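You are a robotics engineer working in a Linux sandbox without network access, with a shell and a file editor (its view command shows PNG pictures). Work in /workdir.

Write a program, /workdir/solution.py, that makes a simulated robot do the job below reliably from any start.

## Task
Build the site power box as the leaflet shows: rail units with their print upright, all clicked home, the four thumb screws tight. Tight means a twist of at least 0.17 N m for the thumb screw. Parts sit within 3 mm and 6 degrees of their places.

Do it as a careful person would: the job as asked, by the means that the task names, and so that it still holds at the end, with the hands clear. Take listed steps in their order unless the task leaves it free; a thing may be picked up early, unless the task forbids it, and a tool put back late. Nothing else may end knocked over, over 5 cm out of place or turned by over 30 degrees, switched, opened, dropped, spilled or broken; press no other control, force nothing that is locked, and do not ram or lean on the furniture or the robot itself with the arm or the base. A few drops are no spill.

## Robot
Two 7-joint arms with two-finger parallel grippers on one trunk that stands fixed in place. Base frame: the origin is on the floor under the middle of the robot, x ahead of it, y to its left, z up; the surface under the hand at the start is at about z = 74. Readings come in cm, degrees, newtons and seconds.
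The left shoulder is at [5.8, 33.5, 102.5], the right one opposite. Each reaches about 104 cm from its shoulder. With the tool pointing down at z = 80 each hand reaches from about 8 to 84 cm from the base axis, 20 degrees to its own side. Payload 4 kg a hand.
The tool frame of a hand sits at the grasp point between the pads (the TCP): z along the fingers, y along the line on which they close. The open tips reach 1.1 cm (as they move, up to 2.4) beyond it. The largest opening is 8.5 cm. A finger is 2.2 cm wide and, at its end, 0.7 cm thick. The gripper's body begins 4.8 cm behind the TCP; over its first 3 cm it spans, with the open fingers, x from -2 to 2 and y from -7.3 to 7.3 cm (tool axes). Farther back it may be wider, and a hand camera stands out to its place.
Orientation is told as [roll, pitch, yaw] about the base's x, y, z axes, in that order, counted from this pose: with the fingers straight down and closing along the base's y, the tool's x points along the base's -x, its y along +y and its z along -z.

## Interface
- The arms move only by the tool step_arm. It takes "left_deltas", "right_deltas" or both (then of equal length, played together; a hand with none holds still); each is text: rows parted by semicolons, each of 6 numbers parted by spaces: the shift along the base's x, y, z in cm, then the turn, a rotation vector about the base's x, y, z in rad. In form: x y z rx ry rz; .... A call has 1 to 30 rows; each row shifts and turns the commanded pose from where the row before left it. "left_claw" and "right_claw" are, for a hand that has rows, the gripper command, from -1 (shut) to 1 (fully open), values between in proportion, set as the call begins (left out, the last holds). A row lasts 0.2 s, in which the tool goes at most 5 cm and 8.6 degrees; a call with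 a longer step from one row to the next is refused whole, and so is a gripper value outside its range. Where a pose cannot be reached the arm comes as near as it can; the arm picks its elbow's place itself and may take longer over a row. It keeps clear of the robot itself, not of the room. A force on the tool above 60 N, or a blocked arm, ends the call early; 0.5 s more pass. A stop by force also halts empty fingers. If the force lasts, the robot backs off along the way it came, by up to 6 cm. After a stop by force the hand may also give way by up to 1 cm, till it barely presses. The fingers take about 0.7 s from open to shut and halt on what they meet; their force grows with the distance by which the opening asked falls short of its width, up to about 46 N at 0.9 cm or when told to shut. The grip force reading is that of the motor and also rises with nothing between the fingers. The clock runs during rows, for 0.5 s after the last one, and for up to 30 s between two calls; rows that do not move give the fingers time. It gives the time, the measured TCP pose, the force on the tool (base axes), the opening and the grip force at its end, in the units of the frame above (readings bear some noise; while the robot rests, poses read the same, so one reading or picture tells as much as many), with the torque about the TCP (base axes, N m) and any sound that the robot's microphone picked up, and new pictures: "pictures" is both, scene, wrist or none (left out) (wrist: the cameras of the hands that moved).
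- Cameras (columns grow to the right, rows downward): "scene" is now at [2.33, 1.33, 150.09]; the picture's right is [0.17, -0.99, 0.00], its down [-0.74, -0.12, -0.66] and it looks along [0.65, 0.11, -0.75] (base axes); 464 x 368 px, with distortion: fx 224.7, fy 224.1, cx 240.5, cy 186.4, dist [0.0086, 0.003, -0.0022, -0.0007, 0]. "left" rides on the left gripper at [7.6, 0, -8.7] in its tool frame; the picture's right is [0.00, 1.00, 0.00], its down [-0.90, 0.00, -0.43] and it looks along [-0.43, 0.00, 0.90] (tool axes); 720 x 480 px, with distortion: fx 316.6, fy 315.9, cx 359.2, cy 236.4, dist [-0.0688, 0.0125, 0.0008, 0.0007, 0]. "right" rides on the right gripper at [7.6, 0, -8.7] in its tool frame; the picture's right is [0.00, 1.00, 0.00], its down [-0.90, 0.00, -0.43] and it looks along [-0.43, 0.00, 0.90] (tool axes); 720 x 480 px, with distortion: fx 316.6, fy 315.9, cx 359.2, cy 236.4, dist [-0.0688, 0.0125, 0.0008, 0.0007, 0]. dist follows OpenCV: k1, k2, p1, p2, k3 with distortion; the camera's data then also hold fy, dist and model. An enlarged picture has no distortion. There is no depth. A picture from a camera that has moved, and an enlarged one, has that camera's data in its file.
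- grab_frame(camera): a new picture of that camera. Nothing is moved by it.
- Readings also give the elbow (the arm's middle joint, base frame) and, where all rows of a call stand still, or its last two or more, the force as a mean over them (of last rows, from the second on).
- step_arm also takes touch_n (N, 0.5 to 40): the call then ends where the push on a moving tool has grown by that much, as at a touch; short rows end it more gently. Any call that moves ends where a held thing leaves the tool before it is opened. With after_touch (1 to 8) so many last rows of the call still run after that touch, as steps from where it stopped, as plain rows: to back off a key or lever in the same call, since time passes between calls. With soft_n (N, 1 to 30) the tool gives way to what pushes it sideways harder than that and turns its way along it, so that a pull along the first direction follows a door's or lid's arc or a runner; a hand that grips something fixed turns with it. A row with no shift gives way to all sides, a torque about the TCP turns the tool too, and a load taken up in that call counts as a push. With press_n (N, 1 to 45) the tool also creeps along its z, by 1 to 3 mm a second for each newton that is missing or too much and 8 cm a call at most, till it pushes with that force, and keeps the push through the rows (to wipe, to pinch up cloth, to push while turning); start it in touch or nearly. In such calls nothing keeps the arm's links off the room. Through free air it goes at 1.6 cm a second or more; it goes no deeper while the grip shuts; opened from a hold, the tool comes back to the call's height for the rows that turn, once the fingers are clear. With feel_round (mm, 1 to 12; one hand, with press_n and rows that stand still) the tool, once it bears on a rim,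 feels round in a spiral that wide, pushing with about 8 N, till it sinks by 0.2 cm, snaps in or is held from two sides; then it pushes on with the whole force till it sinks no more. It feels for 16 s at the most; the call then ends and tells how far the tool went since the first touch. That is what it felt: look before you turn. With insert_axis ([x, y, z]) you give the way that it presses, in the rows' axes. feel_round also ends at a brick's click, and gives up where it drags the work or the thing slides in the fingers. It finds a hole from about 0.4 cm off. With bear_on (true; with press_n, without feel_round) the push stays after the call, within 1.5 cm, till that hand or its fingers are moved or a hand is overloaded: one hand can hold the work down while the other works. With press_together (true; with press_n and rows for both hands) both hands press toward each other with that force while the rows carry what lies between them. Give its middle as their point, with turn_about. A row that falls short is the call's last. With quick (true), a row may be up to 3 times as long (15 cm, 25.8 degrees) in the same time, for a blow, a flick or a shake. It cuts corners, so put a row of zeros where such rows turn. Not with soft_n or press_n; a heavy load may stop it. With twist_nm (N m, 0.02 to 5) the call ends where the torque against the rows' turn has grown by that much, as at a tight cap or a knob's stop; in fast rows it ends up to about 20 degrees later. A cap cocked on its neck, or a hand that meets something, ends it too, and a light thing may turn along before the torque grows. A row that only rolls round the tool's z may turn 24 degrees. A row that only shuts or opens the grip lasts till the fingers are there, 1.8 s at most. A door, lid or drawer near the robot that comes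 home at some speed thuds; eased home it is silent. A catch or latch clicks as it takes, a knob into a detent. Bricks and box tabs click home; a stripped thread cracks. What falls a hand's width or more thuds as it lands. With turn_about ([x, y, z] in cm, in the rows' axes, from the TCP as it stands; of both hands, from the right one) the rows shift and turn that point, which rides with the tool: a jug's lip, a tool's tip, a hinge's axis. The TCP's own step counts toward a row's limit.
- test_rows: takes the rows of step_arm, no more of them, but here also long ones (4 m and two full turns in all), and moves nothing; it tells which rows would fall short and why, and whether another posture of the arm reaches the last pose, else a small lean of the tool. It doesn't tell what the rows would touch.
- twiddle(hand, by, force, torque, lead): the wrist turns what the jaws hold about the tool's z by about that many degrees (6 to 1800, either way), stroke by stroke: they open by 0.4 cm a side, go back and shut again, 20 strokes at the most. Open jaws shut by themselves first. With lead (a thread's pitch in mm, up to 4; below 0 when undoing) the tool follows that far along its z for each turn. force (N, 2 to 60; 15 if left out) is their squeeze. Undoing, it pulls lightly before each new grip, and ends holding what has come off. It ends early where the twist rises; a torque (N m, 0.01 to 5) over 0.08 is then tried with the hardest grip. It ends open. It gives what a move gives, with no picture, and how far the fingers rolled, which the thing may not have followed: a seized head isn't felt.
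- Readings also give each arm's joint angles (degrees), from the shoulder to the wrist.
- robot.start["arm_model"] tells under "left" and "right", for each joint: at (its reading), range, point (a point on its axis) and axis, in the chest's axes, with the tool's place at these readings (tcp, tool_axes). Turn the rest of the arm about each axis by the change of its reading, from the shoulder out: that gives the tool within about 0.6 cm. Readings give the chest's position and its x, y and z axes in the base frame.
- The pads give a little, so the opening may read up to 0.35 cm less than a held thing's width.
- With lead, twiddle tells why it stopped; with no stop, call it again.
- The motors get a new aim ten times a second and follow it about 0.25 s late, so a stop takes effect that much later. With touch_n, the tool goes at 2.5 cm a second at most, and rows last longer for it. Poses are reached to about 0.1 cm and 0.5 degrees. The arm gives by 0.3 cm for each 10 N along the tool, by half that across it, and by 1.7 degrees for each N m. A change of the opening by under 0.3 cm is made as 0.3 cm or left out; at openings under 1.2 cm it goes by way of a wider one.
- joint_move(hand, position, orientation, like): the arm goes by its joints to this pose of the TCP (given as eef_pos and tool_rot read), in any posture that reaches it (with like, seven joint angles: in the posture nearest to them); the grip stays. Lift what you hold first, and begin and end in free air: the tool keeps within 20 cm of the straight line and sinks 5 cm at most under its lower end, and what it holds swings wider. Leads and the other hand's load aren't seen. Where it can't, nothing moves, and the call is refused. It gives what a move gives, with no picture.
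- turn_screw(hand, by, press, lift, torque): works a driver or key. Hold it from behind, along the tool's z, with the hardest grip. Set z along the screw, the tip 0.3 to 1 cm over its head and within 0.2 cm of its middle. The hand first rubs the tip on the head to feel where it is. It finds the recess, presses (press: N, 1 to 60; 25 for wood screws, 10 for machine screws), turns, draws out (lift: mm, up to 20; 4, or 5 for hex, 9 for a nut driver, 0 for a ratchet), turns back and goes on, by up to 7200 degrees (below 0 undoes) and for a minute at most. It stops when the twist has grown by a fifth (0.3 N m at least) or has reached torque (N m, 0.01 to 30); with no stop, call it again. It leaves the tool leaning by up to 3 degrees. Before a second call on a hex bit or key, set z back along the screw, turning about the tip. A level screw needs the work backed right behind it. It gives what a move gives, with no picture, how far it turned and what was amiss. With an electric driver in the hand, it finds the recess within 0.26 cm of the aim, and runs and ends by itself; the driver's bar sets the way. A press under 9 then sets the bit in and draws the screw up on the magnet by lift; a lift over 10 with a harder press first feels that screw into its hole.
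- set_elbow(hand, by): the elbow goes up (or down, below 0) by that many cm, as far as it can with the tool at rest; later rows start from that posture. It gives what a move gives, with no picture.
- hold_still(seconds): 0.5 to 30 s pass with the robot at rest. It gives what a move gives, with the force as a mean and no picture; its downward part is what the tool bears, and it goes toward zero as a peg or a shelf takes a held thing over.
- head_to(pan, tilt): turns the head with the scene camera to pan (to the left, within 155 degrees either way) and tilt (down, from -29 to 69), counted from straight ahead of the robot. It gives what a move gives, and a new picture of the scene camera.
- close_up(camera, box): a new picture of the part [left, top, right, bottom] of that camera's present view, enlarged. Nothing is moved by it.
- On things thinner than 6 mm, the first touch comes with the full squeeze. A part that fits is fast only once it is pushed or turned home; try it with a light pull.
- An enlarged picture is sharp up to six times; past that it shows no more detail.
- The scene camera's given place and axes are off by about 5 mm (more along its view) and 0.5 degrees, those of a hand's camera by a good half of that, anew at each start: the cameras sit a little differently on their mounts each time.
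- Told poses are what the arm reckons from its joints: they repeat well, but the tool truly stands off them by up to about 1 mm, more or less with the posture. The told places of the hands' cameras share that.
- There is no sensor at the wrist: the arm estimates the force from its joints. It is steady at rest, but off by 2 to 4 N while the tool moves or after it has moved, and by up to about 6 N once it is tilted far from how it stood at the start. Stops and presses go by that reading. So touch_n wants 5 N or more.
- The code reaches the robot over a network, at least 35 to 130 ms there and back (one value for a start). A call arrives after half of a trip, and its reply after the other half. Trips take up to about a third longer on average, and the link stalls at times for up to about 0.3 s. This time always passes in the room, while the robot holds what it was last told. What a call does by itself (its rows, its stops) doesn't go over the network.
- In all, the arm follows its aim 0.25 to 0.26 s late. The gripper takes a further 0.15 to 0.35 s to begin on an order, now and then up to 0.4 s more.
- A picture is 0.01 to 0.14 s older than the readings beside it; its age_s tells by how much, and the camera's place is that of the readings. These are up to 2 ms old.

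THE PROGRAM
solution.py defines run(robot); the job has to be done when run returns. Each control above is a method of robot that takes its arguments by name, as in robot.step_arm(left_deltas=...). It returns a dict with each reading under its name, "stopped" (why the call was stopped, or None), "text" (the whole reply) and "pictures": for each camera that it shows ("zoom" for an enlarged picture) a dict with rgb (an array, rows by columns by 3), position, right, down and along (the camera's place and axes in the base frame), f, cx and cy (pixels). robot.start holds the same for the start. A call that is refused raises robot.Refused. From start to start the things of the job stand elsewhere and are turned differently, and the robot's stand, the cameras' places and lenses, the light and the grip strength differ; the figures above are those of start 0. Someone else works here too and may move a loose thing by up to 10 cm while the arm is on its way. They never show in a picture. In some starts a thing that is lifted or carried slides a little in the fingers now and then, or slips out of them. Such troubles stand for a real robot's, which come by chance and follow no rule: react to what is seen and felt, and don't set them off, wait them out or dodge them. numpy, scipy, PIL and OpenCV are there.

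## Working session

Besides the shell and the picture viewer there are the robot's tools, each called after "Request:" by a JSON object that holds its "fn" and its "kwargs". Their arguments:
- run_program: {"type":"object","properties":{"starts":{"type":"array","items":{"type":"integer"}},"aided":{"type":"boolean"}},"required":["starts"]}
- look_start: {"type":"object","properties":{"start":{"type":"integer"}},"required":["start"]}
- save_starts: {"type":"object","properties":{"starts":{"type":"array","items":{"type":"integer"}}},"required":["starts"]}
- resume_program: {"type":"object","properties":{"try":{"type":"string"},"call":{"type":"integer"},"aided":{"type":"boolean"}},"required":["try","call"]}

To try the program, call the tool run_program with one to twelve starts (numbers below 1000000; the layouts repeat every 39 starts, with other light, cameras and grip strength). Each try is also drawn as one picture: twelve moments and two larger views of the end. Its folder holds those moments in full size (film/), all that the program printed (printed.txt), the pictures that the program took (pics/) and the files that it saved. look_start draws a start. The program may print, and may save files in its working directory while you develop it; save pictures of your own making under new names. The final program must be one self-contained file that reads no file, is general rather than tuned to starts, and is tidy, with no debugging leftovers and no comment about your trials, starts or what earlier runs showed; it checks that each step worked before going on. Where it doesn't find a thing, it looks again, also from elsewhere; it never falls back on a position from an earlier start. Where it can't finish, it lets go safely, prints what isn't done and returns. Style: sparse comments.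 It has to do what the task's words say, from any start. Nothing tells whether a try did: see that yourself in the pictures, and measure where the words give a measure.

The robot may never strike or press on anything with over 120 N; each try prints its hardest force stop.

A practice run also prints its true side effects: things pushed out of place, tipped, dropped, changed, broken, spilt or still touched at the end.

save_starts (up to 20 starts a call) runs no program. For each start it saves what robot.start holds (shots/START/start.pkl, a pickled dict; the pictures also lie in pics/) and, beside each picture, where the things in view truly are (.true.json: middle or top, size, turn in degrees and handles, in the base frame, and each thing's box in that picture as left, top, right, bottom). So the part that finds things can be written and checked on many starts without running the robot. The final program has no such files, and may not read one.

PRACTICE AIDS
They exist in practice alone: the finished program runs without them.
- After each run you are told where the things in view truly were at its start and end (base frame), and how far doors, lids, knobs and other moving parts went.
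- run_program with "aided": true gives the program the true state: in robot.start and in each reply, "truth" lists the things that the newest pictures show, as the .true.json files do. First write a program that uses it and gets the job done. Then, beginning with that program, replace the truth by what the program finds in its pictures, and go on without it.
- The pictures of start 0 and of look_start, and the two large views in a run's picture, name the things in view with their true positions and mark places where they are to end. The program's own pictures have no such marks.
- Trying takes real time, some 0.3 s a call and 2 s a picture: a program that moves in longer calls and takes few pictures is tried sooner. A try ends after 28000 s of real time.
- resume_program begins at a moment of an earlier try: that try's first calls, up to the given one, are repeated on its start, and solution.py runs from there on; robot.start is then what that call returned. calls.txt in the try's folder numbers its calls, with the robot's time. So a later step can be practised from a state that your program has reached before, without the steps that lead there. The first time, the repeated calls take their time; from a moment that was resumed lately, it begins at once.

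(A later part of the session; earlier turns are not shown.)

```bash
cd /workdir && cat src/30_scene.py; cat my/e14.py; cat my/dbg.py
```

```text
# ---------------------------------------------------------------- the table and what is on it

LARGE = [[CASE], [COVER], [STRIP]]
SMALL = [OUTLETS + RAIL_UNITS, [BUSBAR, GLAND], [WINDOW], [SCREW]]
SURE, CONVINCING, BELIED = 0.72, 0.55, 0.4
UNSEEN = Shape([block("black", 3, 3, (0, 0.3))])


def table_middle(shot):
    """Finds the teal table top in the head camera's picture."""
    xs, ys = np.arange(0, 141.0), np.arange(-110, 111.0)
    points = apply(inv(camera_pose(shot)), grid(xs, ys, [TABLE_Z]))
    lens = np.array([[shot["f"], 0, shot["cx"]], [0, shot["fy"], shot["cy"]], [0, 0, 1.0]])
    pixels = cv2.projectPoints(points, np.zeros(3), np.zeros(3), lens, np.array(shot["dist"], float))[0]
    light = np.log(cv2.remap(np.asarray(shot["rgb"]), np.float32(pixels.reshape(len(xs), len(ys), 2)), None, cv2.INTER_LINEAR) + 5.0)
    hue = light[..., 1:] - light[..., :1]
    sample = hue[35:95, 60:170].reshape(-1, 2)
    sample = sample[(sample[:, 0] > 0.12) & (sample[:, 0] > sample[:, 1] - 0.15)]
    teal = np.exp(-(np.linalg.norm(hue - np.median(sample[sample[:, 1] > np.median(sample[:, 1])], 0), axis=-1) / 0.15) ** 4)
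    cover = cv2.boxFilter(teal, -1, tuple(int(v) for v in 2 * TABLE_HALF[::-1]), borderType=cv2.BORDER_CONSTANT)
    i, j = np.unravel_index(cover.argmax(), cover.shape)
    return np.array([xs[i], ys[j]]) - 0.5


class Scene:
    """What is believed about the things on the table."""

    def __init__(self, table):
        self.table, self.case, self.blocked = table, Thing(CASE), []
        self.things = [self.case, Thing(LEAFLET), Thing(STRIP)] + [Thing(kind) for kind, _ in STEPS]

    @property
    def known(self):
        return [t for t in self.things if t.pose is not None]

    @property
    def lost(self):
        return [t for t in self.things if t.pose is None]

    def parts(self, *but):
        return [part for t in self.known if t not in but for part in t.parts]

    def relief(self, *but):
        doubtful = [part for t in self.lost if t.former is not None for part in t.copy(t.former).parts]
        return Relief(self.table, self.parts(*but) + doubtful + self.blocked)

    def inward(self, thing):
        return np.min(TABLE_HALF - np.abs(thing.centre[:2] - self.table))

    def block(self, place):
        """Keeps away from a place at which something unseen was felt."""
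        self.blocked.append((UNSEEN, pose(np.r_[place[:2, 3], TABLE_Z])))

    def align(self, pictures):
        """Corrects the table's middle by where the pictures show its edges."""
        offsets = spaced(-6, 6, 0.2)
        for axis in (0, 1):
            rim = grid(*[(-half, half) if k == axis else spaced(6 - half, half - 6, 2) for k, half in enumerate(TABLE_HALF)], [0])
            along, scores = np.eye(3)[axis], 0
            points = np.r_[self.table, TABLE_Z] + rim + offsets[:, None, None] * along
            for picture in pictures:
                for reach in (-0.6, -0.2, 0.2, 0.6):
                    bare = likeness(picture.sample(picture.project(points + reach * np.sign(rim) * along)), 0)
                    scores -= np.sign(reach) * np.sum(bare * picture.shows(points, 15), 1)
            self.table[axis] += offsets[scores.argmax()]

    def find_leaflet(self, pictures):
        """The leaflet stands on the far half of the table and faces the robot."""
        places = np.r_[self.table, TABLE_Z] + grid(spaced(0, 25, 0.7), spaced(-40, 40, 1.0), [0])
        poses, evidence = pose(places, turn("z", -90)), Evidence(LEAFLET, pictures, self.parts(), self.table)
        leaflet = next(t for t in self.things if t.kind is LEAFLET)
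        leaflet.pose = poses[np.concatenate([evidence.scores(part, 1500) for part in np.array_split(poses, 10)]).argmax()]
        fit(leaflet, pictures, self.parts(leaflet), blurs=(1.0, *ROUGH))
        leaflet.merit = judge(leaflet, pictures, self.parts(leaflet))  #D

    def guesses(self, kind, count, pictures, single, tries):
        """Fitted poses of a kind among what the pictures leave unexplained, as (merit, thing), with so many tries at one place."""
        known, chosen, results = self.parts(), [], []
        seated, looks = self.case.seated * (kind is CASE), kind
        if seated:
            solids = kind.solids + [moved(solid, seat) for part, seat in seated for solid in part.solids]
            looks = Kind(kind.name, solids, colour="yellow" if COVER in dict(seated) else "floor")
        searches = [Search(looks, picture, known, self.table) for picture in pictures]
        spots = [(amount * (1 - 0.4 * np.abs(2 * np.divide(cell, s.own.shape) - 1).max() ** 4), k, cell)
                 for k, s in enumerate(searches) for amount, cell in s.spots(count + 3)]
        for _, k, cell in sorted(spots, reverse=True):
            place = searches[k].places[cell]
            if len(chosen) < tries * count + 3 and sum(np.linalg.norm(place - other) < 0.7 * kind.shape.radius for other in chosen) < tries:
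                chosen.append(place)
                for score, at in searches[k].best(searches[k].recentred(cell) if kind in (CASE, COVER) else cell):
                    guess = Thing(kind, at)
                    guess.seated = seated
                    if score > 0 and self.inward(guess) > -2:
                        fit(guess, [pictures[k]], known)
                        shares = [exposure(guess, p, known) if p is pictures[k] or not single else 0 for p in pictures]
                        views = [p for p, share in zip(pictures, shares) if share > 0.3]
                        if views and self.inward(guess) > -1.2:
                            fit(guess, views, known, blurs=FINE)
                            likely = min(1, 0.4 + max(shares)) * (0.7 if guess.pose[2, 2] < -0.9 else 1)
                            if self.inward(guess) < 1:
                                likely *= 1.15 if guess.centre[0] < self.table[0] - 30 else 0.8
                            results.append((judge(guess, views, known) * likely, guess))
        return results

    def search(self, pictures, groups=(*LARGE, *SMALL), single=False, levels=(SURE, CONVINCING, CONVINCING)):
        """Looks for lost things on the table, large ones first, and takes the most convincing guesses first."""
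        for group, (tries, least) in itertools.product(groups, enumerate(levels, 2)):
            wanted = [t.kind for t in self.lost if t.kind in group]
            guesses = [g for kind in dict.fromkeys(wanted) for g in self.guesses(kind, wanted.count(kind), pictures, single, tries)]
            for merit, guess in sorted(guesses, key=lambda g: -g[0]):
                thing = next((t for t in self.lost if t.kind is guess.kind), None)
                rivals = [t for t in self.known if guess.overlaps(t)]
                prevails = guess.kind in (CASE, COVER) and merit > SURE and not any(t.kind in (CASE, COVER, LEAFLET) for t in rivals)
                if thing and merit > least * guess.kind.plainness and (prevails or not rivals):
                    for rival in rivals:
                        self.lose(rival, gone=True)
                    thing.astray, thing.trust = False, 1
                    thing.merit = merit  #D
                    self.accept(thing, guess.pose, pictures)

    def trace(self, thing, pictures, around):
        """Where near a place the pictures hint at a lost thing."""
        known = self.parts()
        amount, spot = next(Evidence(thing.kind, pictures, known, self.table).spots(around, Relief(self.table, known), 1))
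        return spot if amount > 0.7 and thing.kind.shape.radius < 10 else around

    def hunt(self, thing, pictures, around):
        """Looks near a place for a thing in any pose, also on top of others; a free pose that it has yields only to a clearly better one."""
        def tried(at, favour=0.0, spread=ANYHOW):
            guess = Thing(kind, at)
            fit(guess, pictures, known, spread, blurs=FINE if favour else ROUGH)
            merit, hints, points = judge(guess, pictures, known), evidence.scores(guess.pose[None], 1000)[0], apply(guess.pose, skin)
            free = np.mean(relief.under(points, 0) - points[:, 2] > 0.5) < 0.03
            possible = (hints > 0.02 or free and merit > SURE) and points[:, 2].min() > TABLE_Z - 0.5
            return merit * possible, max(hints, 0), favour * free + 0.02 * guess.pose[2, 2], guess.pose

        def ranked(trials):
            most = max(0.1, *(hints for _, hints, _, _ in trials))
            return sorted(trials, key=lambda trial: -trial[0] - 0.5 * trial[1] / most - trial[2])

        kind, known, skin = thing.kind, self.parts(thing), thing.kind.shape.surface(250)[0]
        relief, evidence = Relief(self.table, known), Evidence(kind, pictures, known, self.table)
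        spots = list(evidence.spots(around if thing.pose is None else thing.centre, relief, 3))
        found = [candidate for amount, spot in spots if amount >= 0.6 * spots[0][0] for candidate in evidence.poses(spot, relief)]
        starts = [at for _, at in sorted(found, key=lambda candidate: -candidate[0])[:14]]
        if self.case.pose is not None:
            starts += [raised(self.case.pose @ pose(place), 0.4) for wanted, place in STEPS[len(self.case.seated):][:1] if wanted is kind]
        trials = ranked([tried(at) for at in starts])
        flips = [pose(skin.mean(0)) @ pose(rotation=turn(axis, 180)) @ pose(-skin.mean(0)) for axis in "xyz"]
        trials = ranked(trials + [tried(trial[3] @ flip) for trial in trials[:4] for flip in flips])
        for shakes in np.random.default_rng(0).normal(size=(4, 6, 6)) * ANYHOW:
            if 0.2 < trials[0][0] < 0.85 * kind.plainness:
                middle = trials[0][3] @ pose(skin.mean(0))
                trials = ranked(trials + [tried(middle @ twist(shake) @ pose(-skin.mean(0))) for shake in shakes])
        if thing.pose is not None:
            self.refit(thing, pictures, known)
            trials = ranked(trials + [tried(thing.pose, 0.12, NUDGED / 10)])
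        merit, _, _, at = trials[0]
        thing.merit, thing.score = trials[0][:2]  #D
        if merit > CONVINCING * kind.plainness:
            on_another = any(thing.copy(at).overlaps(other) for other in self.known if other is not thing)
            thing.astray, thing.oriented, thing.trust = on_another or not kind.at_rest(at), kind.unmarked, 1
            self.accept(thing, at, pictures)

    def recheck(self, pictures):
        """Takes back lost things that are still where they were; they are less readily doubted again."""
        for thing in self.lost:
            trial, others = thing.copy(thing.former), self.parts()
            if thing.former is not None and (views := [p for p in pictures if exposure(trial, p, others) > 0.4]):
                merit = self.refit(trial, views, others)
                thing.merit = merit  #D
                if merit > CONVINCING * thing.kind.plainness:
                    thing.trust += 1
                    self.accept(thing, trial.pose, views)

    def confirm(self, picture, focus, carried=()):
        """Refits the things near a point that the picture shows; those that it belies are lost."""
        for thing in self.known:
            if thing.kind is LEAFLET or np.linalg.norm(thing.centre - focus) > 13 + thing.kind.shape.radius:
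                continue
            trial, others = thing.copy(thing.pose), self.parts(thing) + list(carried)
            share = exposure(thing, picture, others) * (2 if thing.kind.shape.radius > 10 else 1)
            if share > 0.35:
                merit = self.refit(trial, [picture], others)
                thing.merit = merit  #D
                if merit * thing.trust < BELIED * thing.kind.plainness * min(1, share + 0.2):
                    self.lose(thing)
                elif share > 0.5 or thing is self.case:
                    self.accept(thing, trial.pose, [picture], carried)
            elif share > 0.08 and thing is self.case:
                fit(trial, [picture], others, NUDGED * (0.3, 0.3, 1, 1, 1, 0.05), blurs=FINE)
                thing.put(trial.pose)

    @staticmethod
    def refit(thing, pictures, others):
        """Fits a thing near its pose; a screw that seems to lie level may also be tipped down, or stand on its head."""
        if thing.astray:
            return refit(thing, pictures, others, ANYHOW / 5, ANYHOW / 2)
        merit = refit(thing, pictures, others, NUDGED, NUDGED)
        if thing.kind is SCREW and abs(thing.pose[2, 2]) < 0.5:
            tipping = inv(SCREW.rests[1]) @ SCREW.rests[3]
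            rival = thing.copy(thing.pose @ (tipping if thing.pose[2, 2] < 0.15 else inv(tipping)))
            if (better := refit(rival, pictures, others, NUDGED, NUDGED)) > merit + 0.1:
                thing.pose, merit = rival.pose, better
            rival.pose = pose(apply(thing.pose, 3.1 * Z) * (1, 1, 0)) @ SCREW.rests[2]
            fit(rival, pictures, others)
            gain = 3 * (explained(rival, pictures, others, thing) - explained(thing, pictures, others, thing)) - 0.1 * thing.toppled
            if (better := judge(rival, pictures, others)) > max(merit - gain, BELIED):
                thing.pose, merit = rival.pose, better
        return merit

    def accept(self, thing, at, pictures, carried=()):
        thing.put(at)
        thing.oriented |= orient(thing, [p for p in pictures if p.shows(thing.centre)], self.parts(thing) + list(carried))
        thing.put(thing.pose)

    def lose(self, thing, gone=False):
        """Gives up a thing's pose; unless it is known to be gone from there, that pose is checked again first."""
        thing.last, thing.former, thing.pose = thing.centre, None if gone else thing.pose, None
        thing.oriented = thing.kind.unmarked

    def strangers(self, picture, carried=()):
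        """Places on the table where the picture shows something unexplained."""
        search = Search(SCREW, picture, self.parts() + list(carried), self.table)
        inside = np.all(np.abs(search.places[..., :2] - self.table) < TABLE_HALF - 3, -1)
        odd = cv2.erode(np.uint8(search.free & inside & (search.bare < 0.02)), np.ones((6, 6)), borderValue=0)
        _, _, stats, middles = cv2.connectedComponentsWithStats(odd)
        return [search.places[int(row), int(column)] for (column, row), size in zip(middles[1:], stats[1:, 4]) if size > 25]


def run(robot):
    def tell(tag, arm):
        T = robot.grab_frame(camera=arm.name).get("truth") or []; NCALL[0] += 1
        w = [q for q in T if "window" in q["name"]]; c = [q for q in T if "case" in q["name"]]
        if not (w and c): return log("EXP", tag, "no truth", len(T))
        w, c = w[0], c[0]; S = JOB[0].scene
        R = S.case.pose[:3, :3]
        believed = apply(arm.tool @ arm.hold, WINDOW.shape.centre)
        log("EXP", tag, "true off", (R.T @ (np.array(w["centre"]) - c["centre"]) - (0, 4.2, 4.3)).round(2), "yaw", (w["yaw"] - c["yaw"] + 90) % 180 - 90, "tilt", w["tilt"], w["foot_top_z"],
            "| err w", (R.T @ (believed - w["centre"])).round(2), "c", (R.T @ (S.case.centre - c["centre"]))[:2].round(2), "clicks", arm.clicks)
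    _press, _hover = Job.press_home, Job.hover
    def press(self, arm):
        if arm.held.kind is not WINDOW: return _press(self, arm)
        tell("touch", arm)
        arm.line(raised(arm.aim, -5), 1.0, touch_n=40)
        tell("press", arm)
        if arm.clicks > 0: return True
        rest = arm.aim
        arm.run(glide(rest, raised(rest, -1.5), 0.3) + [raised(rest, -1.5), rest])
        tell("harder", arm)
        if arm.clicks > 0 or arm.line(raised(rest, 1), 0.25, touch_n=7)["stopped"]:
            arm.line(rest)
            return True
        return False
    def hover(self, move, *a):
        r = _hover(self, move, *a)
        if move.thing.kind is WINDOW and move.anchor: tell("hover", move.arm)
        return r
    Job.press_home, Job.hover = press, hover
    def f():
        job = Job(robot); S = job.scene
        job.survey()
        for k in (2, 10, 11, 14): job.fit_part(STEPS[k][0], pose(STEPS[k][1]))
        robot.head_to(pan=140, tilt=0); NCALL[0] += 1
        for arm in job.arms: job.park(arm); robot.grab_frame(camera=arm.name); NCALL[0] += 1
        job.arms[0].grip(WIDEST)
        pickle.dump(snapshot(job), open("s%03d.pkl" % NCALL[0], "wb")); log("READY", NCALL[0])
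        job.fit_part(WINDOW, pose(STEPS[-1][1]))
        tell("end", job.active)
    guarded(f)


# ======== DEBUG
import time, pickle, traceback, os, re
LOG = open("log.txt", "w")
def log(*a):
    print(*a, file=LOG, flush=True)
def fmt(m):
    return "%s t%.0f h%.0f" % (np.round(m[:3, 3], 2), np.degrees(np.arccos(min(1, abs(m[2, 2])))), heading(m))
def diff(a, b):
    d = inv(a) @ b
    return "%s %s" % (np.round(d[:3, 3], 2), np.round(np.degrees(rotvec(d[:3, :3])), 1))
NCALL, TRUTH, JOB = [0], [None], [None]
_call = Arm.call
def call(self, control, **arguments):
    if control == "joint_move": log("  joints", self.reading("joint angles"), "like", arguments.get("like"), np.round(arguments["position"]), np.round(arguments["orientation"]))
    reply = _call(self, control, **arguments)
    NCALL[0] += 1
    if reply.get("truth"): TRUTH[0] = reply["truth"]
    opts = {k: (v.count(";") + 1 if isinstance(v, str) else np.round(v, 2).tolist()) for k, v in arguments.items() if k not in ("hand", "camera", "box")}
    extra = [l for l in reply["text"].split("\n") if not re.match(r"(left|right|chest|head|time_s)[_ :]", l) and l.strip() and l != reply["stopped"]]
    if control != "close_up":
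        log("#%d %.0fs %s %s" % (NCALL[0], reply["time_s"], control[:5], " ".join("%s=%s" % (k.replace("left_", "L").replace("right_", "R"), v) for k, v in opts.items())),
            "| %s t%.0f F%s g%.2f" % (self.tool[:3, 3].round(2), tilt(self.tool), self.reading("wrist_force").round(0), self.gap),
            "STOP " + re.sub(r"stopped in row|\(\w+ hand\)|; the commanded pose now lies on the row's line, as far along as the tool got", "", reply["stopped"]).replace("the force on the tool changed by as much as was asked", "touch") if reply["stopped"] else "", " / ".join(extra)[:VERBOSE])
    return reply
VERBOSE = 400
Arm.call = call
def draw(p, things, name):
    im = p.rgb.copy()
    for t in things:
        if not p.shows(t.centre, -250): continue
        e = Edges(t, [q for o in things if o is not t for q in o.parts], p, .2)
        if not e.count: continue
        near = (e.weights * np.exp(-(e.offsets / max(.06 / e.pixel, 1.3)) ** 2 / 2)).max(1)
        for u, n, c in zip(p.project(e.points), near, e.crease):
            cv2.circle(im, tuple((u * 16).round().astype(int)), 12, (0, 255, 255) if c else (255, 0, 255) if n > .15 else (255, 255, 0) if n > .04 else (255, 0, 0), -1, cv2.LINE_AA, 4)
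    cv2.imwrite(name, im[..., ::-1], [1, 88])
_picture = Arm.picture
LAST = [None]
def picture(self, box, shadow=0.25):
    p = LAST[0] = _picture(self, box, shadow)
    p.call = NCALL[0]
    d = dict(png=cv2.imencode(".png", p.rgb)[1], told=p.told, f=p.focal, cx=p.middle[0], cy=p.middle[1], tool=self.tool, gap=self.gap, shadow=shadow, arm=self.name,
             held=self.held and KINDS.index(self.held.kind), hold=self.hold, planned=self.held and inv(self.grasp.tool), truth=TRUTH[0], snap=snapshot(JOB[0]))
    pickle.dump(d, open("p%03d.pkl" % NCALL[0], "wb"))
    return LAST[0]
Arm.picture = picture
def truth_error(t):
    if not TRUTH[0] or t.kind in (SCREW, WINDOW, STRIP, LEAFLET): return ""
    d = min([q for q in TRUTH[0] if t.kind.name.split()[0] in q["name"]] or TRUTH[0], key=lambda q: np.linalg.norm(q["centre"] - t.centre))
    return "e%s" % np.round(t.centre - d["centre"], 1)
_look = Job.look
def look(self, arm, focus, *a):
    for t in self.scene.known: t.merit = None
    before, hold = {t: t.pose for t in self.scene.known}, arm.hold
    r = _look(self, arm, focus, *a)
    draw(LAST[0], self.scene.known + ([arm.held] if arm.held else []), "v%03d.jpg" % NCALL[0])
    log("  look v%03d" % NCALL[0], "odd", [o.round() for o in r], "; ".join("%s %.2f %s" % (t.kind.name[:6], t.merit, "LOST" if t.pose is None else "d%.2f%s %s" % (np.linalg.norm(t.centre - apply(p, t.kind.shape.centre)), "o" * t.oriented, truth_error(t))) for t, p in before.items() if t.merit is not None))
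    if arm.held: log("  hold %.2f" % arm.held.merit, np.round(apply(arm.hold, arm.held.kind.shape.centre) - apply(hold, arm.held.kind.shape.centre), 2), np.round(np.degrees(rotvec(arm.hold[:3, :3] @ hold[:3, :3].T)), 1), truth_error(arm.held))
    return r
Job.look = look
_take = Job.take
def take(self, move):
    log("TAKE", move.thing.kind.name, move.arm.name, "PINCH" * (move.grasp.family < -1), "cost %.1f w%.1f tilt %.0f/%.0f" % (move.cost, move.grasp.width, tilt(move.tool), -1 if move.place is None else tilt(move.goal @ move.grasp.tool)), fmt(move.thing.pose), "astray" * move.thing.astray, "->", "seat" if move.anchor else "any" if move.place is None else fmt(move.goal))
    return _take(self, move)
Job.take = take
_drag = Job.drag
def drag(self, move):
    log("NOTE DRAG", move.thing.kind.name, move.arm.name, "t%.0f" % tilt(move.tool), fmt(move.thing.pose), "->", fmt(move.goal)); _drag(self, move)
Job.drag = drag
_init = Job.__init__
def init(self, robot):
    _init(self, robot); JOB[0] = self
Job.__init__ = init
_search, _lose = Scene.search, Scene.lose
def search(self, *a, **k):
    before = self.lost; _search(self, *a, **k)
    if 0 < len(before) < 8 and len(self.lost) < len(before): log("NOTE search@%d" % NCALL[0], " ".join("%s:%s" % (t.kind.name[:5], "-" if t.pose is None else "%.2f%s" % (t.merit, t.centre.round().astype(int))) for t in before))
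_hunt, _recheck = Scene.hunt, Scene.recheck
def hunt(self, thing, pictures, around):
    t0 = time.process_time(); _hunt(self, thing, pictures, around)
    log("NOTE hunt@%d %s %.2f/%.2f" % (NCALL[0], thing.kind.name[:5], thing.merit, thing.score), "-" if thing.pose is None else "%s z%s%s %s" % (thing.centre.round(1), thing.pose[2, :3].round(1), "A" * thing.astray, truth_error(thing)), "%.0fs" % (time.process_time() - t0))
    pickle.dump(dict(kind=KINDS.index(thing.kind), around=around, calls=[p.call for p in pictures], pose=thing.pose), open("h%03d.pkl" % NCALL[0], "wb"))
    for p in pictures: draw(p, self.known, "v%03d.jpg" % p.call)
def recheck(self, pictures):
    before = self.lost; _recheck(self, pictures)
    for t in before:
        if t.pose is not None: log("NOTE back@%d %s %.2f" % (NCALL[0], t.kind.name[:5], t.merit))
Scene.hunt, Scene.recheck = hunt, recheck
def lose(self, thing, gone=False):
    log("NOTE lost@%d %s %.2f" % (NCALL[0], thing.kind.name[:5], getattr(thing, "merit", None) or 0)); _lose(self, thing, gone)
Scene.search, Scene.lose = search, lose
_survey = Job.survey
def survey(self):
    _survey(self)
    log("SURVEY lost", [t.kind.name for t in self.scene.lost], "; ".join("%s %.2f%s %s" % (t.kind.name[:6], t.merit, "o" * t.oriented, np.round(t.centre).astype(int)) for t in self.scene.known))
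    for a in self.arms: log(" cam", a.camera.gain.round(2), diff(np.eye(4), a.camera.correction))
Job.survey = survey
KINDS = [CASE, LEAFLET, STRIP] + [k for k, _ in STEPS]
def snapshot(job):
    s = job.scene
    return dict(table=s.table, active=job.active.name, seated=[(KINDS.index(k), p) for k, p in s.case.seated],
                things=[(KINDS.index(t.kind), t.pose, t.oriented, t.handled) for t in s.things], extra=[(t.astray, t.last, t.former) for t in s.things],
                joints=[a.reading("joint angles") for a in job.arms], arms=[(a.camera.correction, a.camera.gain, a.mount, a.aim, a.opening) for a in job.arms], call=NCALL[0])
_advance = Job.advance
def advance(self, kind, seat):
    pickle.dump(snapshot(self), open("s%03d.pkl" % NCALL[0], "wb"))
    log("== %s at call %d cpu %.0f real %.0f" % (kind.name, NCALL[0], time.process_time(), time.time() - T0))
    return _advance(self, kind, seat)
Job.advance = advance
T0 = time.time()
def restore(robot, path):
    d = pickle.load(open(path, "rb"))
    first = pickle.load(open("/workdir/shots/0/start.pkl", "rb"))
    class R:
        start = {**first, **{k: v for k, v in robot.start.items() if k != "pictures"}}
        def __getattr__(self, k): return getattr(robot, k)
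    job = Job(R())
    job.scene = Scene(d["table"]); job.scene.things = []
    for k, p, o, h in d["things"]:
        t = job.scene.case if KINDS[k] is CASE else Thing(KINDS[k])
        t.pose, t.oriented, t.handled = p, o, h
        job.scene.things.append(t)
    for t, e in zip(job.scene.things, d.get("extra", [])): t.astray, t.last, t.former = e
    job.scene.case.seated = [(KINDS[k], p) for k, p in d["seated"]]
    for a, v in zip(job.arms, d["arms"]): a.camera.correction, a.camera.gain, a.mount, a.aim, a.opening = v
    job.active = job.arms[HANDS.index(d["active"])]
    NCALL[0] = d["call"]
    return job
def guarded(f):
    try: f()
    except Exception:
        log(traceback.format_exc()); print(traceback.format_exc().strip().split("\n")[-1])
    print("calls", NCALL[0], "cpu %.0f real %.0f" % (time.process_time(), time.time() - T0))
```

```bash
cd /workdir && sed -n 1,95p src/50_plan.py; grep -n "^def \|^class \|^[A-Z_, ]* = " src/20_sight.py; sed -n '/^def refit/,/^def [a-z]*(/p' src/20_sight.py; sed -n '/^def fit/,/^def [a-z]*(/p' src/20_sight.py;  sed -n '/^def judge/,/^def [a-z]*(/p' src/20_sight.py; sed -n '/^def exposure/,/^def [a-z]*(/p' src/20_sight.py
```

```text
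# ---------------------------------------------------------------- planning

ELBOW_ROOM = 14


class Move(NamedTuple):
    """Take a thing with an arm and a grasp, and put it at a place: in an anchor's frame, on the table, or (None) wherever it can go."""
    cost: float
    thing: Thing
    arm: Arm = None
    grasp: Grasp = None
    place: np.ndarray = None
    anchor: Thing = None

    @property
    def goal(self):
        return self.place if self.anchor is None else self.anchor.pose @ self.place

    @property
    def tool(self):
        return self.thing.pose @ self.grasp.tool

    @property
    def viewpoint(self):
        """From where the thing is checked before it is taken; a screw shows best from above, and the window's ends from afar."""
        tool = self.tool
        best = raised(tool, 11 * (self.thing.kind is WINDOW))
        if self.thing.kind is SCREW and (tool @ self.arm.mount)[2, 2] > -0.7:
            best = pose(tool[:3, 3], aligning(tool[:3, 2], -Z) @ tool[:3, :3])
        return self.arm.within_reach(*map(standoff, [best, *glide(best, tool)]))

    @contextmanager
    def shunned_on_failure(self):
        try:
            yield
        except Failed:
            if not self.arm.emptied:
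                self.thing.shunned.append((self.arm, self.grasp.family))
            raise


def standoff(tool):
    return raised(backed(tool, 3), 5)


class Planner:
    """Finds the next move that brings one thing nearer to its seat; given some leeway for the fingers, it also tries awkward ways."""

    def __init__(self, scene, arms, thing, seat, *ignored, leeway=0.0):
        self.scene, self.arms, self.thing, self.kind, self.seat = scene, arms, thing, thing.kind, seat
        self.leeway, self.steepest = max(leeway, 0.1 * thing.astray), 76 if leeway else 61
        self.bold = self.leeway > 0
        self.grasps, self.relief = grasps_of(thing.kind, self.bold), scene.relief(thing, *ignored)

    def costs(self, at, wanted=True, lift=6.0, ease=45, steepest=None, slant=0.2):
        """What it costs each arm to hold the thing at a pose with each grasp."""
        tools = at @ self.grasps.tools
        chosen = np.flatnonzero(wanted & (tilt(tools) < (steepest or self.steepest)) & (np.abs(tools[:, 2, 1]) < slant))
        chosen = chosen[has_room(tools[chosen], self.grasps.widths[chosen], self.grasps.openings[chosen], self.relief, self.leeway)]
        costs, tools = np.full((len(self.arms), len(tools)), np.inf), tools[chosen]
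        for k, arm in enumerate(self.arms):
            costs[k, chosen] = arm.kinematics.strain(raised(tools[:, None], [0, lift])).mean(1) + (tilt(tools) / ease) ** 2 + 8 * tools[:, 2, 1] ** 2
        return costs

    def leading(self, costs, count):
        """Marks the cheapest few grasps of each family."""
        costs, marked = costs.min(0), np.zeros(costs.shape[1], bool)
        for family in np.unique(self.grasps.families[np.isfinite(costs)]):
            members = np.flatnonzero((self.grasps.families == family) & np.isfinite(costs))
            marked[members[np.argsort(costs[members])[:count]]] = True
        return marked

    @cached_property
    def taking(self):
        tools = standoff(self.thing.pose @ self.grasps.tools)
        way = [np.minimum(distance(arm.aim, tools) / 8, 1) + np.minimum(angle(arm.aim, tools) / 60, 1) for arm in self.arms]
        lift = self.relief.lacking(self.thing.pose, bulk_points(self.kind), 3) + 1
        costs = self.costs(self.thing.pose, lift=lift, slant=0.72 if self.thing.astray else 0.2) + self.grasps.costs + np.array(way)
        for (arm, family), failures in Counter(self.thing.shunned).items():
            costs[self.arms.index(arm), self.grasps.families == family] += 4 * failures ** 2
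        return costs

    def seating(self, place, wanted=True, anchor=None):
        at = (anchor or self.scene.case).pose @ place
        lift = self.relief.lacking(at, bulk_points(self.kind), 2)
        sideways = np.degrees(np.arccos(-(at @ self.grasps.tools @ self.arms[0].mount)[:, 2, 2]))
        unseen = (np.maximum(sideways - 55, 0) / 12) ** 2
        if self.kind is SCREW:
            return self.costs(at, wanted, lift) + unseen + 1.5 * (sideways < 28)
        return self.costs(at, wanted, lift, 18, 31 + 15 * self.bold) + unseen

    def cheapest(self, costs, place, anchor=None):
        arm, grasp = np.unravel_index(costs.argmin(), costs.shape)
3:def camera_pose(shot):
8:class Camera:
23:class Picture:
80:class Edges:
149:ON_TABLE = np.r_[2, 2, 0.004, np.radians([0.03, 0.03, 15])]
150:ANYHOW = np.r_[0.8, 0.8, 0.8, np.radians([12, 12, 12])]
151:NUDGED = ON_TABLE * (0.25, 0.25, 1, 1, 1, 0.4)
152:IN_HAND = np.r_[0.12, 0.05, 0.1, np.radians([0.4, 0.8, 0.4])]
153:SLID = IN_HAND * (2, 1, 4, 1, 7, 1)
154:SLIDES = [pose((0, 0, out), turn("y", degrees)) for out in (0, 0.8) for degrees in (0, -12, 12, -25, 25, -40, 40)]
155:ROUGH, FINE = (0.6, 0.3, 0.14, 0.06, 0.03), (0.25, 0.1, 0.04, 0.02)
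158:def fit(thing, pictures, others, spread=ON_TABLE, frame=None, blurs=ROUGH):
175:def support(thing, pictures, others, slack=0.06):
180:def covering(thing, picture, count, border=0.0):
188:def compare(thing, others, picture, pixels):
197:def exposure(thing, picture, others):
206:def judge(thing, pictures, others, slack=0.1):
213:def explained(thing, pictures, others, like):
218:def refit(thing, pictures, others, near, far, frame=None, changes=(np.eye(4),)):
234:def orient(thing, pictures, others):
251:def calibrate(pictures, things, others):
284:class Search:
358:class Evidence:
360:    STEP = 4
def refit(thing, pictures, others, near, far, frame=None, changes=(np.eye(4),)):
    """Fits within the near spread; if that is doubtful and a wider fit from a changed pose is clearly better, takes that."""
    start, frame = thing.pose, pose(thing.centre) if frame is None else frame
    fit(thing, pictures, others, near, frame, FINE)
    merit, first = judge(thing, pictures, others), thing.copy(thing.pose)
    if merit < 0.82:
        best = merit + 3 * explained(first, pictures, others, first) + 0.15
        for change in changes:
            trial = thing.copy(frame @ change @ inv(frame) @ start)
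            fit(trial, pictures, others, far, frame)
            found = judge(trial, pictures, others)
            if found > max(merit, 0.5) and (score := found + 3 * explained(trial, pictures, others, first)) > best:
                thing.pose, best, merit = trial.pose, score, found
    return merit


def orient(thing, pictures, others):
def fit(thing, pictures, others, spread=ON_TABLE, frame=None, blurs=ROUGH):
    """Moves a thing to where the pictures show its edges, as far as the spread about the frame allows."""
    start, state = thing.pose, np.zeros(6)
    frame = pose(thing.centre) if frame is None else frame
    for blur in blurs:
        views = [e for e in (Edges(thing, others, p, 2.5 * blur) for p in pictures) if e.count]
        jacobians, step = [e.jacobian(frame @ pose(state[:3])) for e in views], np.zeros(6)
        for sharpening in (1, 1, 0.8, 0.8, 0.6, 0.6):
            stiffness, force = np.diag(spread ** -2.0), -state / spread ** 2
            for e, j in zip(views, jacobians):
                wanted, firmness = e.pull(j @ step, blur * sharpening)
                stiffness, force = stiffness + j.T @ (j * firmness[:, None]), force + j.T @ (firmness * wanted)
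            step = np.linalg.solve(stiffness, force)
        state += step
        thing.pose = frame @ twist(state) @ inv(frame) @ start


def support(thing, pictures, others, slack=0.06):
def judge(thing, pictures, others, slack=0.1):
    """How well outline and colours in the pictures bear out a thing's pose, from 0 to 1."""
    found = [compare(thing, others, p, covering(thing, p, 400)[0]) for p in pictures]
    suits = np.concatenate([np.minimum(suits[shown] / 0.4, 1) for _, suits, shown in found])
    return support(thing, pictures, others, slack)[0] * np.sqrt(suits.sum() / max(len(suits), 1))


def explained(thing, pictures, others, like):
def exposure(thing, picture, others):
    """The share of a thing that a picture should show."""
    if not picture.shows(apply(thing.pose, thing.kind.shape.corners), -100).any():
        return 0.0
    pixels, _ = covering(thing, picture, 300)
    whole = cast(thing.parts, picture.eye, picture.eye + 20 * picture.rays(pixels))[3] >= 0
    return compare(thing, others, picture, pixels)[2].sum() / max(whole.sum(), 1)


def judge(thing, pictures, others, slack=0.1):
```

```bash
cd /workdir && ls runs | tail -20; for d in runs/053_*; do echo $d; grep -n "EXP\|READY\|FAILED" $d/log.txt | cut -c1-200; done
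```

```text
051_start482
051_start483
051_start484
051_start485
051_start486
051_start487
052_start488
052_start489
052_start490
052_start491
052_start492
052_start493
052_start494
052_start495
053_start452
053_start464
053_start467
053_start474
053_start488
053_start491
runs/053_start452
34:FAILED the right arm was interrupted: stopped in row 4 (right hand): the held thing left the tool; the commanded pose is now the measured one 
160:READY 141
173:EXP hover true off [-0.02 -0.    5.3 ] yaw 0.0 tilt 1 [85.0, 87.7] | err w [ 0.04 -0.01 -0.07] c [0.05 0.01] clicks 0
176:EXP touch true off [-0.02 -0.    0.1 ] yaw 0.0 tilt 0 [79.9, 82.3] | err w [ 0.09  0.02 -0.11] c [0.05 0.01] clicks 0
178:EXP press true off [-0.12  0.02 -0.  ] yaw 0.0 tilt 0 [79.8, 82.2] | err w [ 0.09  0.02 -0.17] c [0.05 0.01] clicks 1
181:EXP end true off [-0.12  0.02 -0.  ] yaw 0.0 tilt 0 [79.8, 82.2] | err w [0.08 0.04 2.31] c [0.05 0.01] clicks 1
runs/053_start464
146:FAILED the fingers did not close on the cover 
171:READY 148
184:EXP hover true off [-1.53  0.09  5.3 ] yaw 0.0 tilt 0 [85.1, 87.6] | err w [ 1.35  0.07 -0.12] c [-0.11  0.14] clicks 0
195:EXP touch true off [-1.53  0.09  0.4 ] yaw 0.0 tilt 2 [79.8, 83.0] | err w [ 1.31  0.03 -0.12] c [-0.11  0.14] clicks 0
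197:EXP press true off [-1.53  0.09  0.4 ] yaw 0.0 tilt 2 [79.8, 83.0] | err w [ 1.3   0.09 -0.15] c [-0.11  0.14] clicks 0
199:EXP harder true off [-1.53  0.09  0.4 ] yaw 0.0 tilt 2 [79.8, 83.0] | err w [ 1.3   0.06 -0.15] c [-0.11  0.14] clicks 0
206:EXP hover true off [-1.11  0.1   5.5 ] yaw 0.0 tilt 1 [85.2, 87.8] | err w [ 1.3   0.08 -0.13] c [-0.1   0.18] clicks 0
213:EXP touch true off [-0.71  0.1   0.4 ] yaw 0.0 tilt 2 [79.8, 83.0] | err w [ 1.29  0.08 -0.1 ] c [-0.1   0.18] clicks 0
215:EXP press true off [-0.81  0.2   0.4 ] yaw 0.0 tilt 2 [79.8, 83.0] | err w [ 1.32  0.01 -0.11] c [-0.1   0.18] clicks 0
217:EXP harder true off [-0.81  0.2   0.4 ] yaw 0.0 tilt 2 [79.8, 83.0] | err w [ 1.33  0.02 -0.1 ] c [-0.1   0.18] clicks 0
224:EXP hover true off [-1.71  0.1   5.4 ] yaw 0.0 tilt 0 [85.1, 87.7] | err w [ 1.36  0.11 -0.16] c [-0.11  0.2 ] clicks 0
232:EXP touch true off [-1.41  0.1   0.4 ] yaw 0.0 tilt 2 [79.8, 83.0] | err w [ 1.3   0.12 -0.17] c [-0.11  0.2 ] clicks 0
234:EXP press true off [-1.51  0.2   0.4 ] yaw 0.0 tilt 2 [79.8, 83.0] | err w [ 1.33  0.03 -0.17] c [-0.11  0.2 ] clicks 0
236:EXP harder true off [-1.51  0.2   0.4 ] yaw 0.0 tilt 2 [79.8, 83.0] | err w [ 1.34  0.03 -0.17] c [-0.11  0.2 ] clicks 0
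238:FAILED the window does not go into its place 
259:EXP hover true off [1.  0.  5.4] yaw 0.0 tilt 0 [85.2, 87.6] | err w [-0.97  0.   -0.13] c [0.06 0.04] clicks 0
292:EXP hover true off [ 0.8 -0.1  5.5] yaw 0.0 tilt 0 [85.3, 87.8] | err w [-0.98  0.05 -0.12] c [0.04 0.04] clicks 0
307:EXP touch true off [ 0.5 -0.1 -0. ] yaw 0.0 tilt 0 [79.8, 82.2] | err w [-0.94  0.   -0.14] c [0.04 0.04] clicks -1
309:EXP press true off [ 0.6  0.  -0. ] yaw 0.0 tilt 0 [79.8, 82.2] | err w [-0.91  0.06 -0.55] c [0.04 0.04] clicks -1
311:EXP harder true off [ 0.6  0.  -0. ] yaw 0.0 tilt 0 [79.8, 82.2] | err w [-0.9   0.07 -0.55] c [0.04 0.04] clicks -1
318:EXP hover true off [1.19 0.   5.8 ] yaw 0.0 tilt 1 [85.4, 88.2] | err w [-0.89  0.04 -0.02] c [0.05 0.  ] clicks -1
346:FAILED the window does not go into its place 
369:EXP hover true off [ 0.09 -0.1   5.3 ] yaw 0.0 tilt 0 [85.1, 87.5] | err w [-0.    0.04 -0.12] c [ 0.05 -0.07] clicks 0
372:EXP touch true off [-0.01 -0.    0.1 ] yaw 0.0 tilt 0 [79.9, 82.3] | err w [ 0.06 -0.03 -0.12] c [ 0.05 -0.07] clicks 0
374:EXP press true off [-0.01  0.1  -0.  ] yaw 0.0 tilt 0 [79.8, 82.2] | err w [ 0.12 -0.04 -0.24] c [ 0.05 -0.07] clicks 1
377:EXP end true off [-0.01 -0.   -0.  ] yaw 0.0 tilt 0 [79.8, 82.2] | err w [ 0.12 -0.1   2.23] c [ 0.05 -0.07] clicks 1
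runs/053_start467
155:READY 135
168:EXP hover true off [-0.09 -0.1   5.3 ] yaw 0.0 tilt 0 [85.1, 87.5] | err w [ 0.05  0.01 -0.06] c [-0.07  0.  ] clicks 0
171:EXP touch true off [-0.09  0.    0.1 ] yaw 0.0 tilt 0 [79.9, 82.3] | err w [ 0.03  0.05 -0.06] c [-0.07  0.  ] clicks 0
173:EXP press true off [ 0.01  0.1  -0.  ] yaw 0.0 tilt 0 [79.8, 82.2] | err w [ 0.   -0.01 -0.13] c [-0.07  0.  ] clicks 1
176:EXP end true off [-0.09  0.1  -0.  ] yaw 0.0 tilt 0 [79.8, 82.2] | err w [ 0.05 -0.2   2.29] c [-0.07  0.  ] clicks 1
runs/053_start474
169:READY 147
182:EXP hover true off [0.28 0.1  5.5 ] yaw 0.0 tilt 1 [85.2, 87.8] | err w [-0.41 -0.05 -0.17] c [-0.14 -0.  ] clicks 0
185:EXP touch true off [0.38 0.09 0.3 ] yaw 0.0 tilt 1 [79.9, 82.7] | err w [-0.41 -0.03 -0.15] c [-0.14 -0.  ] clicks 0
187:EXP press true off [0.38 0.09 0.3 ] yaw 0.0 tilt 1 [79.9, 82.7] | err w [-0.44 -0.   -0.23] c [-0.14 -0.  ] clicks 0
189:EXP harder true off [0.28 0.1  0.3 ] yaw 0.0 tilt 1 [79.8, 82.7] | err w [-0.38 -0.03 -0.28] c [-0.14 -0.  ] clicks 0
196:EXP hover true off [0.48 0.09 5.5 ] yaw 0.0 tilt 1 [85.2, 87.9] | err w [-0.39  0.   -0.16] c [-0.15  0.09] clicks 0
203:EXP touch true off [0.78 0.09 0.4 ] yaw 0.0 tilt 2 [79.8, 83.0] | err w [-0.45  0.   -0.19] c [-0.15  0.09] clicks 0
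205:EXP press true off [0.78 0.19 0.4 ] yaw 0.0 tilt 2 [79.8, 83.0] | err w [-0.45 -0.02 -0.2 ] c [-0.15  0.09] clicks 0
207:EXP harder true off [0.78 0.19 0.4 ] yaw 0.0 tilt 2 [79.8, 83.0] | err w [-0.45 -0.02 -0.21] c [-0.15  0.09] clicks 0
214:EXP hover true off [ 0.07 -0.    5.6 ] yaw 0.0 tilt 1 [85.2, 88.0] | err w [-0.39  0.11 -0.22] c [-0.12  0.07] clicks 0
217:EXP touch true off [0.08 0.1  0.1 ] yaw 0.0 tilt 0 [79.9, 82.4] | err w [-0.4   0.06 -0.17] c [-0.12  0.07] clicks 0
219:EXP press true off [ 0.08  0.1  -0.  ] yaw 0.0 tilt 0 [79.8, 82.2] | err w [-0.44  0.01 -0.25] c [-0.12  0.07] clicks 1
222:EXP end true off [ 0.07 -0.   -0.  ] yaw 0.0 tilt 0 [79.8, 82.2] | err w [-0.44  0.12  2.24] c [-0.12  0.07] clicks 1
runs/053_start488
129:FAILED the earth block does not go into its place 
191:READY 166
204:EXP hover true off [ 0.02 -0.1   5.5 ] yaw 0.0 tilt 1 [85.2, 87.8] | err w [-0.06 -0.17 -0.16] c [-0.02 -0.32] clicks 0
207:EXP touch true off [0.03 0.   0.1 ] yaw 0.0 tilt 0 [79.9, 82.4] | err w [-0.09 -0.19 -0.09] c [-0.02 -0.32] clicks 0
209:EXP press true off [ 0.03  0.   -0.  ] yaw 0.0 tilt 0 [79.8, 82.2] | err w [-0.06 -0.18 -0.15] c [-0.02 -0.32] clicks 1
212:EXP end true off [ 0.02 -0.1  -0.  ] yaw 0.0 tilt 0 [79.8, 82.2] | err w [-0.05 -0.22  2.33] c [-0.02 -0.32] clicks 1
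runs/053_start491
141:READY 127
154:EXP hover true off [ 0.09 -0.12  5.4 ] yaw 1.0 tilt 1 [85.0, 87.9] | err w [-0.11  0.02  0.01] c [-0.   -0.12] clicks 0
157:EXP touch true off [ 0.11 -0.02  0.2 ] yaw 0.0 tilt 0 [79.9, 82.4] | err w [-0.07 -0.01 -0.  ] c [-0.   -0.12] clicks 0
159:EXP press true off [ 0.11 -0.02 -0.  ] yaw 0.0 tilt 0 [79.8, 82.2] | err w [-0.09  0.02 -0.01] c [-0.   -0.12] clicks 1
162:EXP end true off [ 0.11 -0.02 -0.  ] yaw 0.0 tilt 0 [79.8, 82.2] | err w [-0.15 -0.16  2.34] c [-0.   -0.12] clicks 1
```

```bash
cd /workdir && for s in 452 467 474 488 491; do echo == $s; sed -n '/READY/,$p' runs/053_start$s/log.txt | grep "proud\|EXP touch\|hold\|TAKE" | cut -c1-150; done; echo == 464;  sed -n '/READY/,$p' runs/053_start464/log.txt | grep "proud\|EXP touch\|hold\|TAKE" | cut -c1-150; sed -n '95,130p' runs/053_start488/log.txt | cut -c1-190; cat my/ed.py
```

```text
== 452
TAKE window left  cost 4.3 w5.4 tilt 15/15 [49.92 46.39 74.  ] t0 h85  -> seat
  hold 0.92 [-0.08  0.01  0.21] [-0.1 -0.   0.4] 
  proud -0.01
EXP touch true off [-0.02 -0.    0.1 ] yaw 0.0 tilt 0 [79.9, 82.3] | err w [ 0.09  0.02 -0.11] c [0.05 0.01] clicks 0
== 467
TAKE window left  cost 10.9 w5.4 tilt 30/30 [58.52 33.2  74.  ] t0 h-85  -> seat
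  hold 0.91 [-0.14 -0.    0.07] [ 0.  -0.3 -0.1] 
  proud 0.04
EXP touch true off [-0.09  0.    0.1 ] yaw 0.0 tilt 0 [79.9, 82.3] | err w [ 0.03  0.05 -0.06] c [-0.07  0.  ] clicks 0
== 474
TAKE window left  cost 4.4 w5.4 tilt 15/15 [48.79 36.81 74.  ] t0 h84  -> seat
  hold 0.90 [0.05 0.   0.14] [-0.1 -0.  -0.4] 
  proud 0.14
EXP touch true off [0.38 0.09 0.3 ] yaw 0.0 tilt 1 [79.9, 82.7] | err w [-0.41 -0.03 -0.15] c [-0.14 -0.  ] clicks 0
  hold 0.86 [-0.02  0.02 -0.04] [ 0.  -0.8  0. ] 
  proud 0.39
  proud 0.22
EXP touch true off [0.78 0.09 0.4 ] yaw 0.0 tilt 2 [79.8, 83.0] | err w [-0.45  0.   -0.19] c [-0.15  0.09] clicks 0
  hold 0.86 [ 0.01  0.04 -0.01] [0.  1.4 0.2] 
  proud -0.07
EXP touch true off [0.08 0.1  0.1 ] yaw 0.0 tilt 0 [79.9, 82.4] | err w [-0.4   0.06 -0.17] c [-0.12  0.07] clicks 0
== 488
TAKE window left  cost 3.4 w5.4 tilt 0/0 [51.41 51.93 74.  ] t0 h-89  -> seat
  hold 0.95 [ 0.   -0.09  0.17] [-0.   0.1 -0. ] 
  proud 0.01
EXP touch true off [0.03 0.   0.1 ] yaw 0.0 tilt 0 [79.9, 82.4] | err w [-0.09 -0.19 -0.09] c [-0.02 -0.32] clicks 0
== 491
TAKE window left  cost 4.3 w5.4 tilt 0/0 [49.78 46.36 74.  ] t0 h84  -> seat
  hold 0.93 [-0.    0.01 -0.  ] [ 0.  -0.9 -0.6] 
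  proud 0.19
EXP touch true off [ 0.11 -0.02  0.2 ] yaw 0.0 tilt 0 [79.9, 82.4] | err w [-0.07 -0.01 -0.  ] c [-0.   -0.12] clicks 0
== 464
TAKE window left  cost 4.4 w5.4 tilt 15/15 [51.28 32.9  74.  ] t0 h-93  -> seat
  hold 0.87 [0.1  0.02 0.25] [ 0.   0.1 -0. ] 
  proud 0.45
  proud 0.33
  proud 0.27
EXP touch true off [-1.53  0.09  0.4 ] yaw 0.0 tilt 2 [79.8, 83.0] | err w [ 1.31  0.03 -0.12] c [-0.11  0.14] clicks 0
  hold 0.82 [-0.03  0.03 -0.05] [-0.  -0.8 -0.1] 
  proud 0.35
  proud 0.30
EXP touch true off [-0.71  0.1   0.4 ] yaw 0.0 tilt 2 [79.8, 83.0] | err w [ 1.29  0.08 -0.1 ] c [-0.1   0.18] clicks 0
  hold 0.87 [-0.01 -0.    0.  ] [-0.  -1.2 -0.1] 
  proud 0.38
  proud 0.23
EXP touch true off [-1.41  0.1   0.4 ] yaw 0.0 tilt 2 [79.8, 83.0] | err w [ 1.3   0.12 -0.17] c [-0.11  0.2 ] clicks 0
  hold 0.95 [-0.06  0.01 -0.15] [-0.  -1.5  0. ] 
TAKE window left  cost 4.4 w5.4 tilt 15/15 [67.2 29.8 74. ] t0 h-92  -> seat
  hold 0.93 [-0.07  0.03  0.19] [ 0.3  0.2 -1. ] 
  proud 0.80
  proud 0.79
  proud 0.78
  proud 0.79
  proud 0.78
  proud 0.92
  proud 0.74
  hold 0.91 [-0.04 -0.01 -0.01] [-0.3 -3.3  0.8] 
  proud 0.33
  proud 0.43
  proud 0.39
  proud -0.15
EXP touch true off [ 0.5 -0.1 -0. ] yaw 0.0 tilt 0 [79.8, 82.2] | err w [-0.94  0.   -0.14] c [0.04 0.04] clicks -1
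  hold 0.90 [ 0.21 -0.02 -0.44] [-0.1  0.   0.3] 
  proud 0.86
  proud 0.84
  proud 0.84
  proud 0.85
  proud 0.97
  proud 0.83
  proud 0.97
  hold 0.85 [-0.06  0.07  0.08] [-0.  -3.2  0.2] 
TAKE window left  cost 4.4 w5.4 tilt 15/15 [67.01 28.57 74.  ] t0 h90  -> seat
  hold 0.84 [-0.05  0.05  0.14] [-0.1  0.1  0.3] 
  proud -0.02
EXP touch true off [-0.01 -0.    0.1 ] yaw 0.0 tilt 0 [79.9, 82.3] | err w [ 0.06 -0.03 -0.12] c [ 0.05 -0.07] clicks 0
TAKE earth block left  cost 2.3 w4.5 tilt 15/15 [ 63.34 -12.64  74.  ] t0 h-88  -> seat
#89 206s step_ Ldeltas=2 Lclaw=0.31 | [ 63.33 -12.03  84.33] t15 F[-2.  1. -1.] g5.63  
#90 208s step_ Ldeltas=2 touch_n=12 | [ 63.27 -12.16  80.83] t15 F[-3. -1.  0.] g5.63  
#91 210s step_ Ldeltas=1 Lclaw=-1.0 | [ 63.29 -12.2   80.87] t15 F[-2. -2.  0.] g4.48  
#92 211s step_ Ldeltas=2 | [ 63.35 -12.24  82.41] t15 F[-2. -2. -2.] g4.48  
#93 213s step_ Ldeltas=6 | [70.26  1.12 88.18] t15 F[-0. -1.  1.] g4.48  
  look v094 odd [] circui 0.92 d0.14o e[-0.2  0.2  0. ]
  hold 0.99 [ 0.09 -0.08 -0.07] [ 0.7  1.2 -0. ] e[-0.1  0.  -0. ]
#95 214s step_ Ldeltas=1 | [70.23  1.24 88.24] t16 F[-0. -0.  1.] g4.48  
#96 218s step_ Ldeltas=5 touch_n=10 | [70.35  1.18 81.9 ] t16 F[-1. -1.  1.] g4.48 STOP  5 : touch 
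  proud 0.48
#97 221s step_ Ldeltas=5 touch_n=40 | [70.4   1.13 81.85] t16 F[-1. -2.  2.] g4.51 STOP  5 : touch 
#98 223s step_ Ldeltas=7 | [70.32  1.16 81.85] t16 F[ 0. -2.  1.] g4.51  
#99 224s step_ Ldeltas=4 touch_n=7 | [70.3   1.2  82.79] t16 F[-2. -3. -2.] g4.51  
#100 225s step_ Ldeltas=2 | [70.33  1.14 84.31] t16 F[ 1. -1. -2.] g4.51  
#101 227s step_ Ldeltas=4 | [70.31  1.21 88.1 ] t16 F[ 0. -1. -3.] g4.51  
  look v102 odd [] circui 0.89 d0.10o e[-0.2  0.2  0. ]
  hold 0.98 [-0.03  0.01 -0.08] [ 0.4  0.7 -0.1] e[-0.1  0.   0. ]
#103 228s step_ Ldeltas=1 | [70.2   1.23 88.14] t17 F[ 0. -1. -3.] g4.51  
#104 232s step_ Ldeltas=5 touch_n=10 | [70.28  1.23 81.87] t17 F[-0. -2. -1.] g4.51 STOP  5 : touch 
  proud 0.54
#105 234s step_ Ldeltas=5 touch_n=40 | [70.14  1.16 81.62] t17 F[-5.  0. -2.] g4.51 STOP  4 : touch 
#106 236s step_ Ldeltas=7 | [70.11  1.2  81.64] t17 F[-3. -1. -1.] g4.51  
#107 237s step_ Ldeltas=4 touch_n=7 | [70.25  1.19 82.81] t17 F[-0. -2. -1.] g4.51  
#108 238s step_ Ldeltas=2 | [70.26  1.17 84.26] t17 F[ 1. -2. -3.] g4.51  
#109 240s step_ Ldeltas=4 | [70.22  1.23 88.28] t17 F[ 0. -5. -1.] g4.51  
  look v110 odd [] circui 0.91 d0.05o e[-0.2  0.2  0. ]
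  hold 0.98 [0.05 0.01 0.03] [0.2 0.4 0.1] e[-0.1  0.1  0. ]
#111 241s step_ Ldeltas=1 | [70.24  1.15 88.22] t17 F[-0. -4. -0.] g4.51  
#112 245s step_ Ldeltas=5 touch_n=10 | [70.28  1.23 81.86] t17 F[-1. -0.  1.] g4.51 STOP  5 : touch 
  proud 0.49
#113 247s step_ Ldeltas=5 touch_n=40 | [70.17  1.18 81.55] t17 F[-3.  0. -1.] g4.51 STOP  5 : touch 
#114 249s step_ Ldeltas=7 | [70.1   1.24 81.59] t18 F[-3. -0. -2.] g4.51  
#115 250s step_ Ldeltas=4 touch_n=7 | [70.33  1.17 82.77] t18 F[-1. -2. -1.] g4.51  
FAILED the earth block does not go into its place 
#116 260s step_ Ldeltas=2 | [70.26  1.17 84.23] t18 F[ 0. -3.  1.] g4.51  
def sub(f,a,b):
    import glob
    f=glob.glob('/workdir/src/'+f+'*')[0] if f[0].isdigit() else '/workdir/'+f
    s=open(f).read(); assert s.count(a)==1,(f,s.count(a),a); open(f,'w').write(s.replace(a,b))
def between(f,a,b,new):
    import glob
    f=glob.glob('/workdir/src/'+f+'*')[0] if f[0].isdigit() else '/workdir/'+f
    s=open(f).read(); i=s.index(a); j=s.index(b,i+1) if b else len(s); open(f,'w').write(s[:i]+new+s[j:])
```

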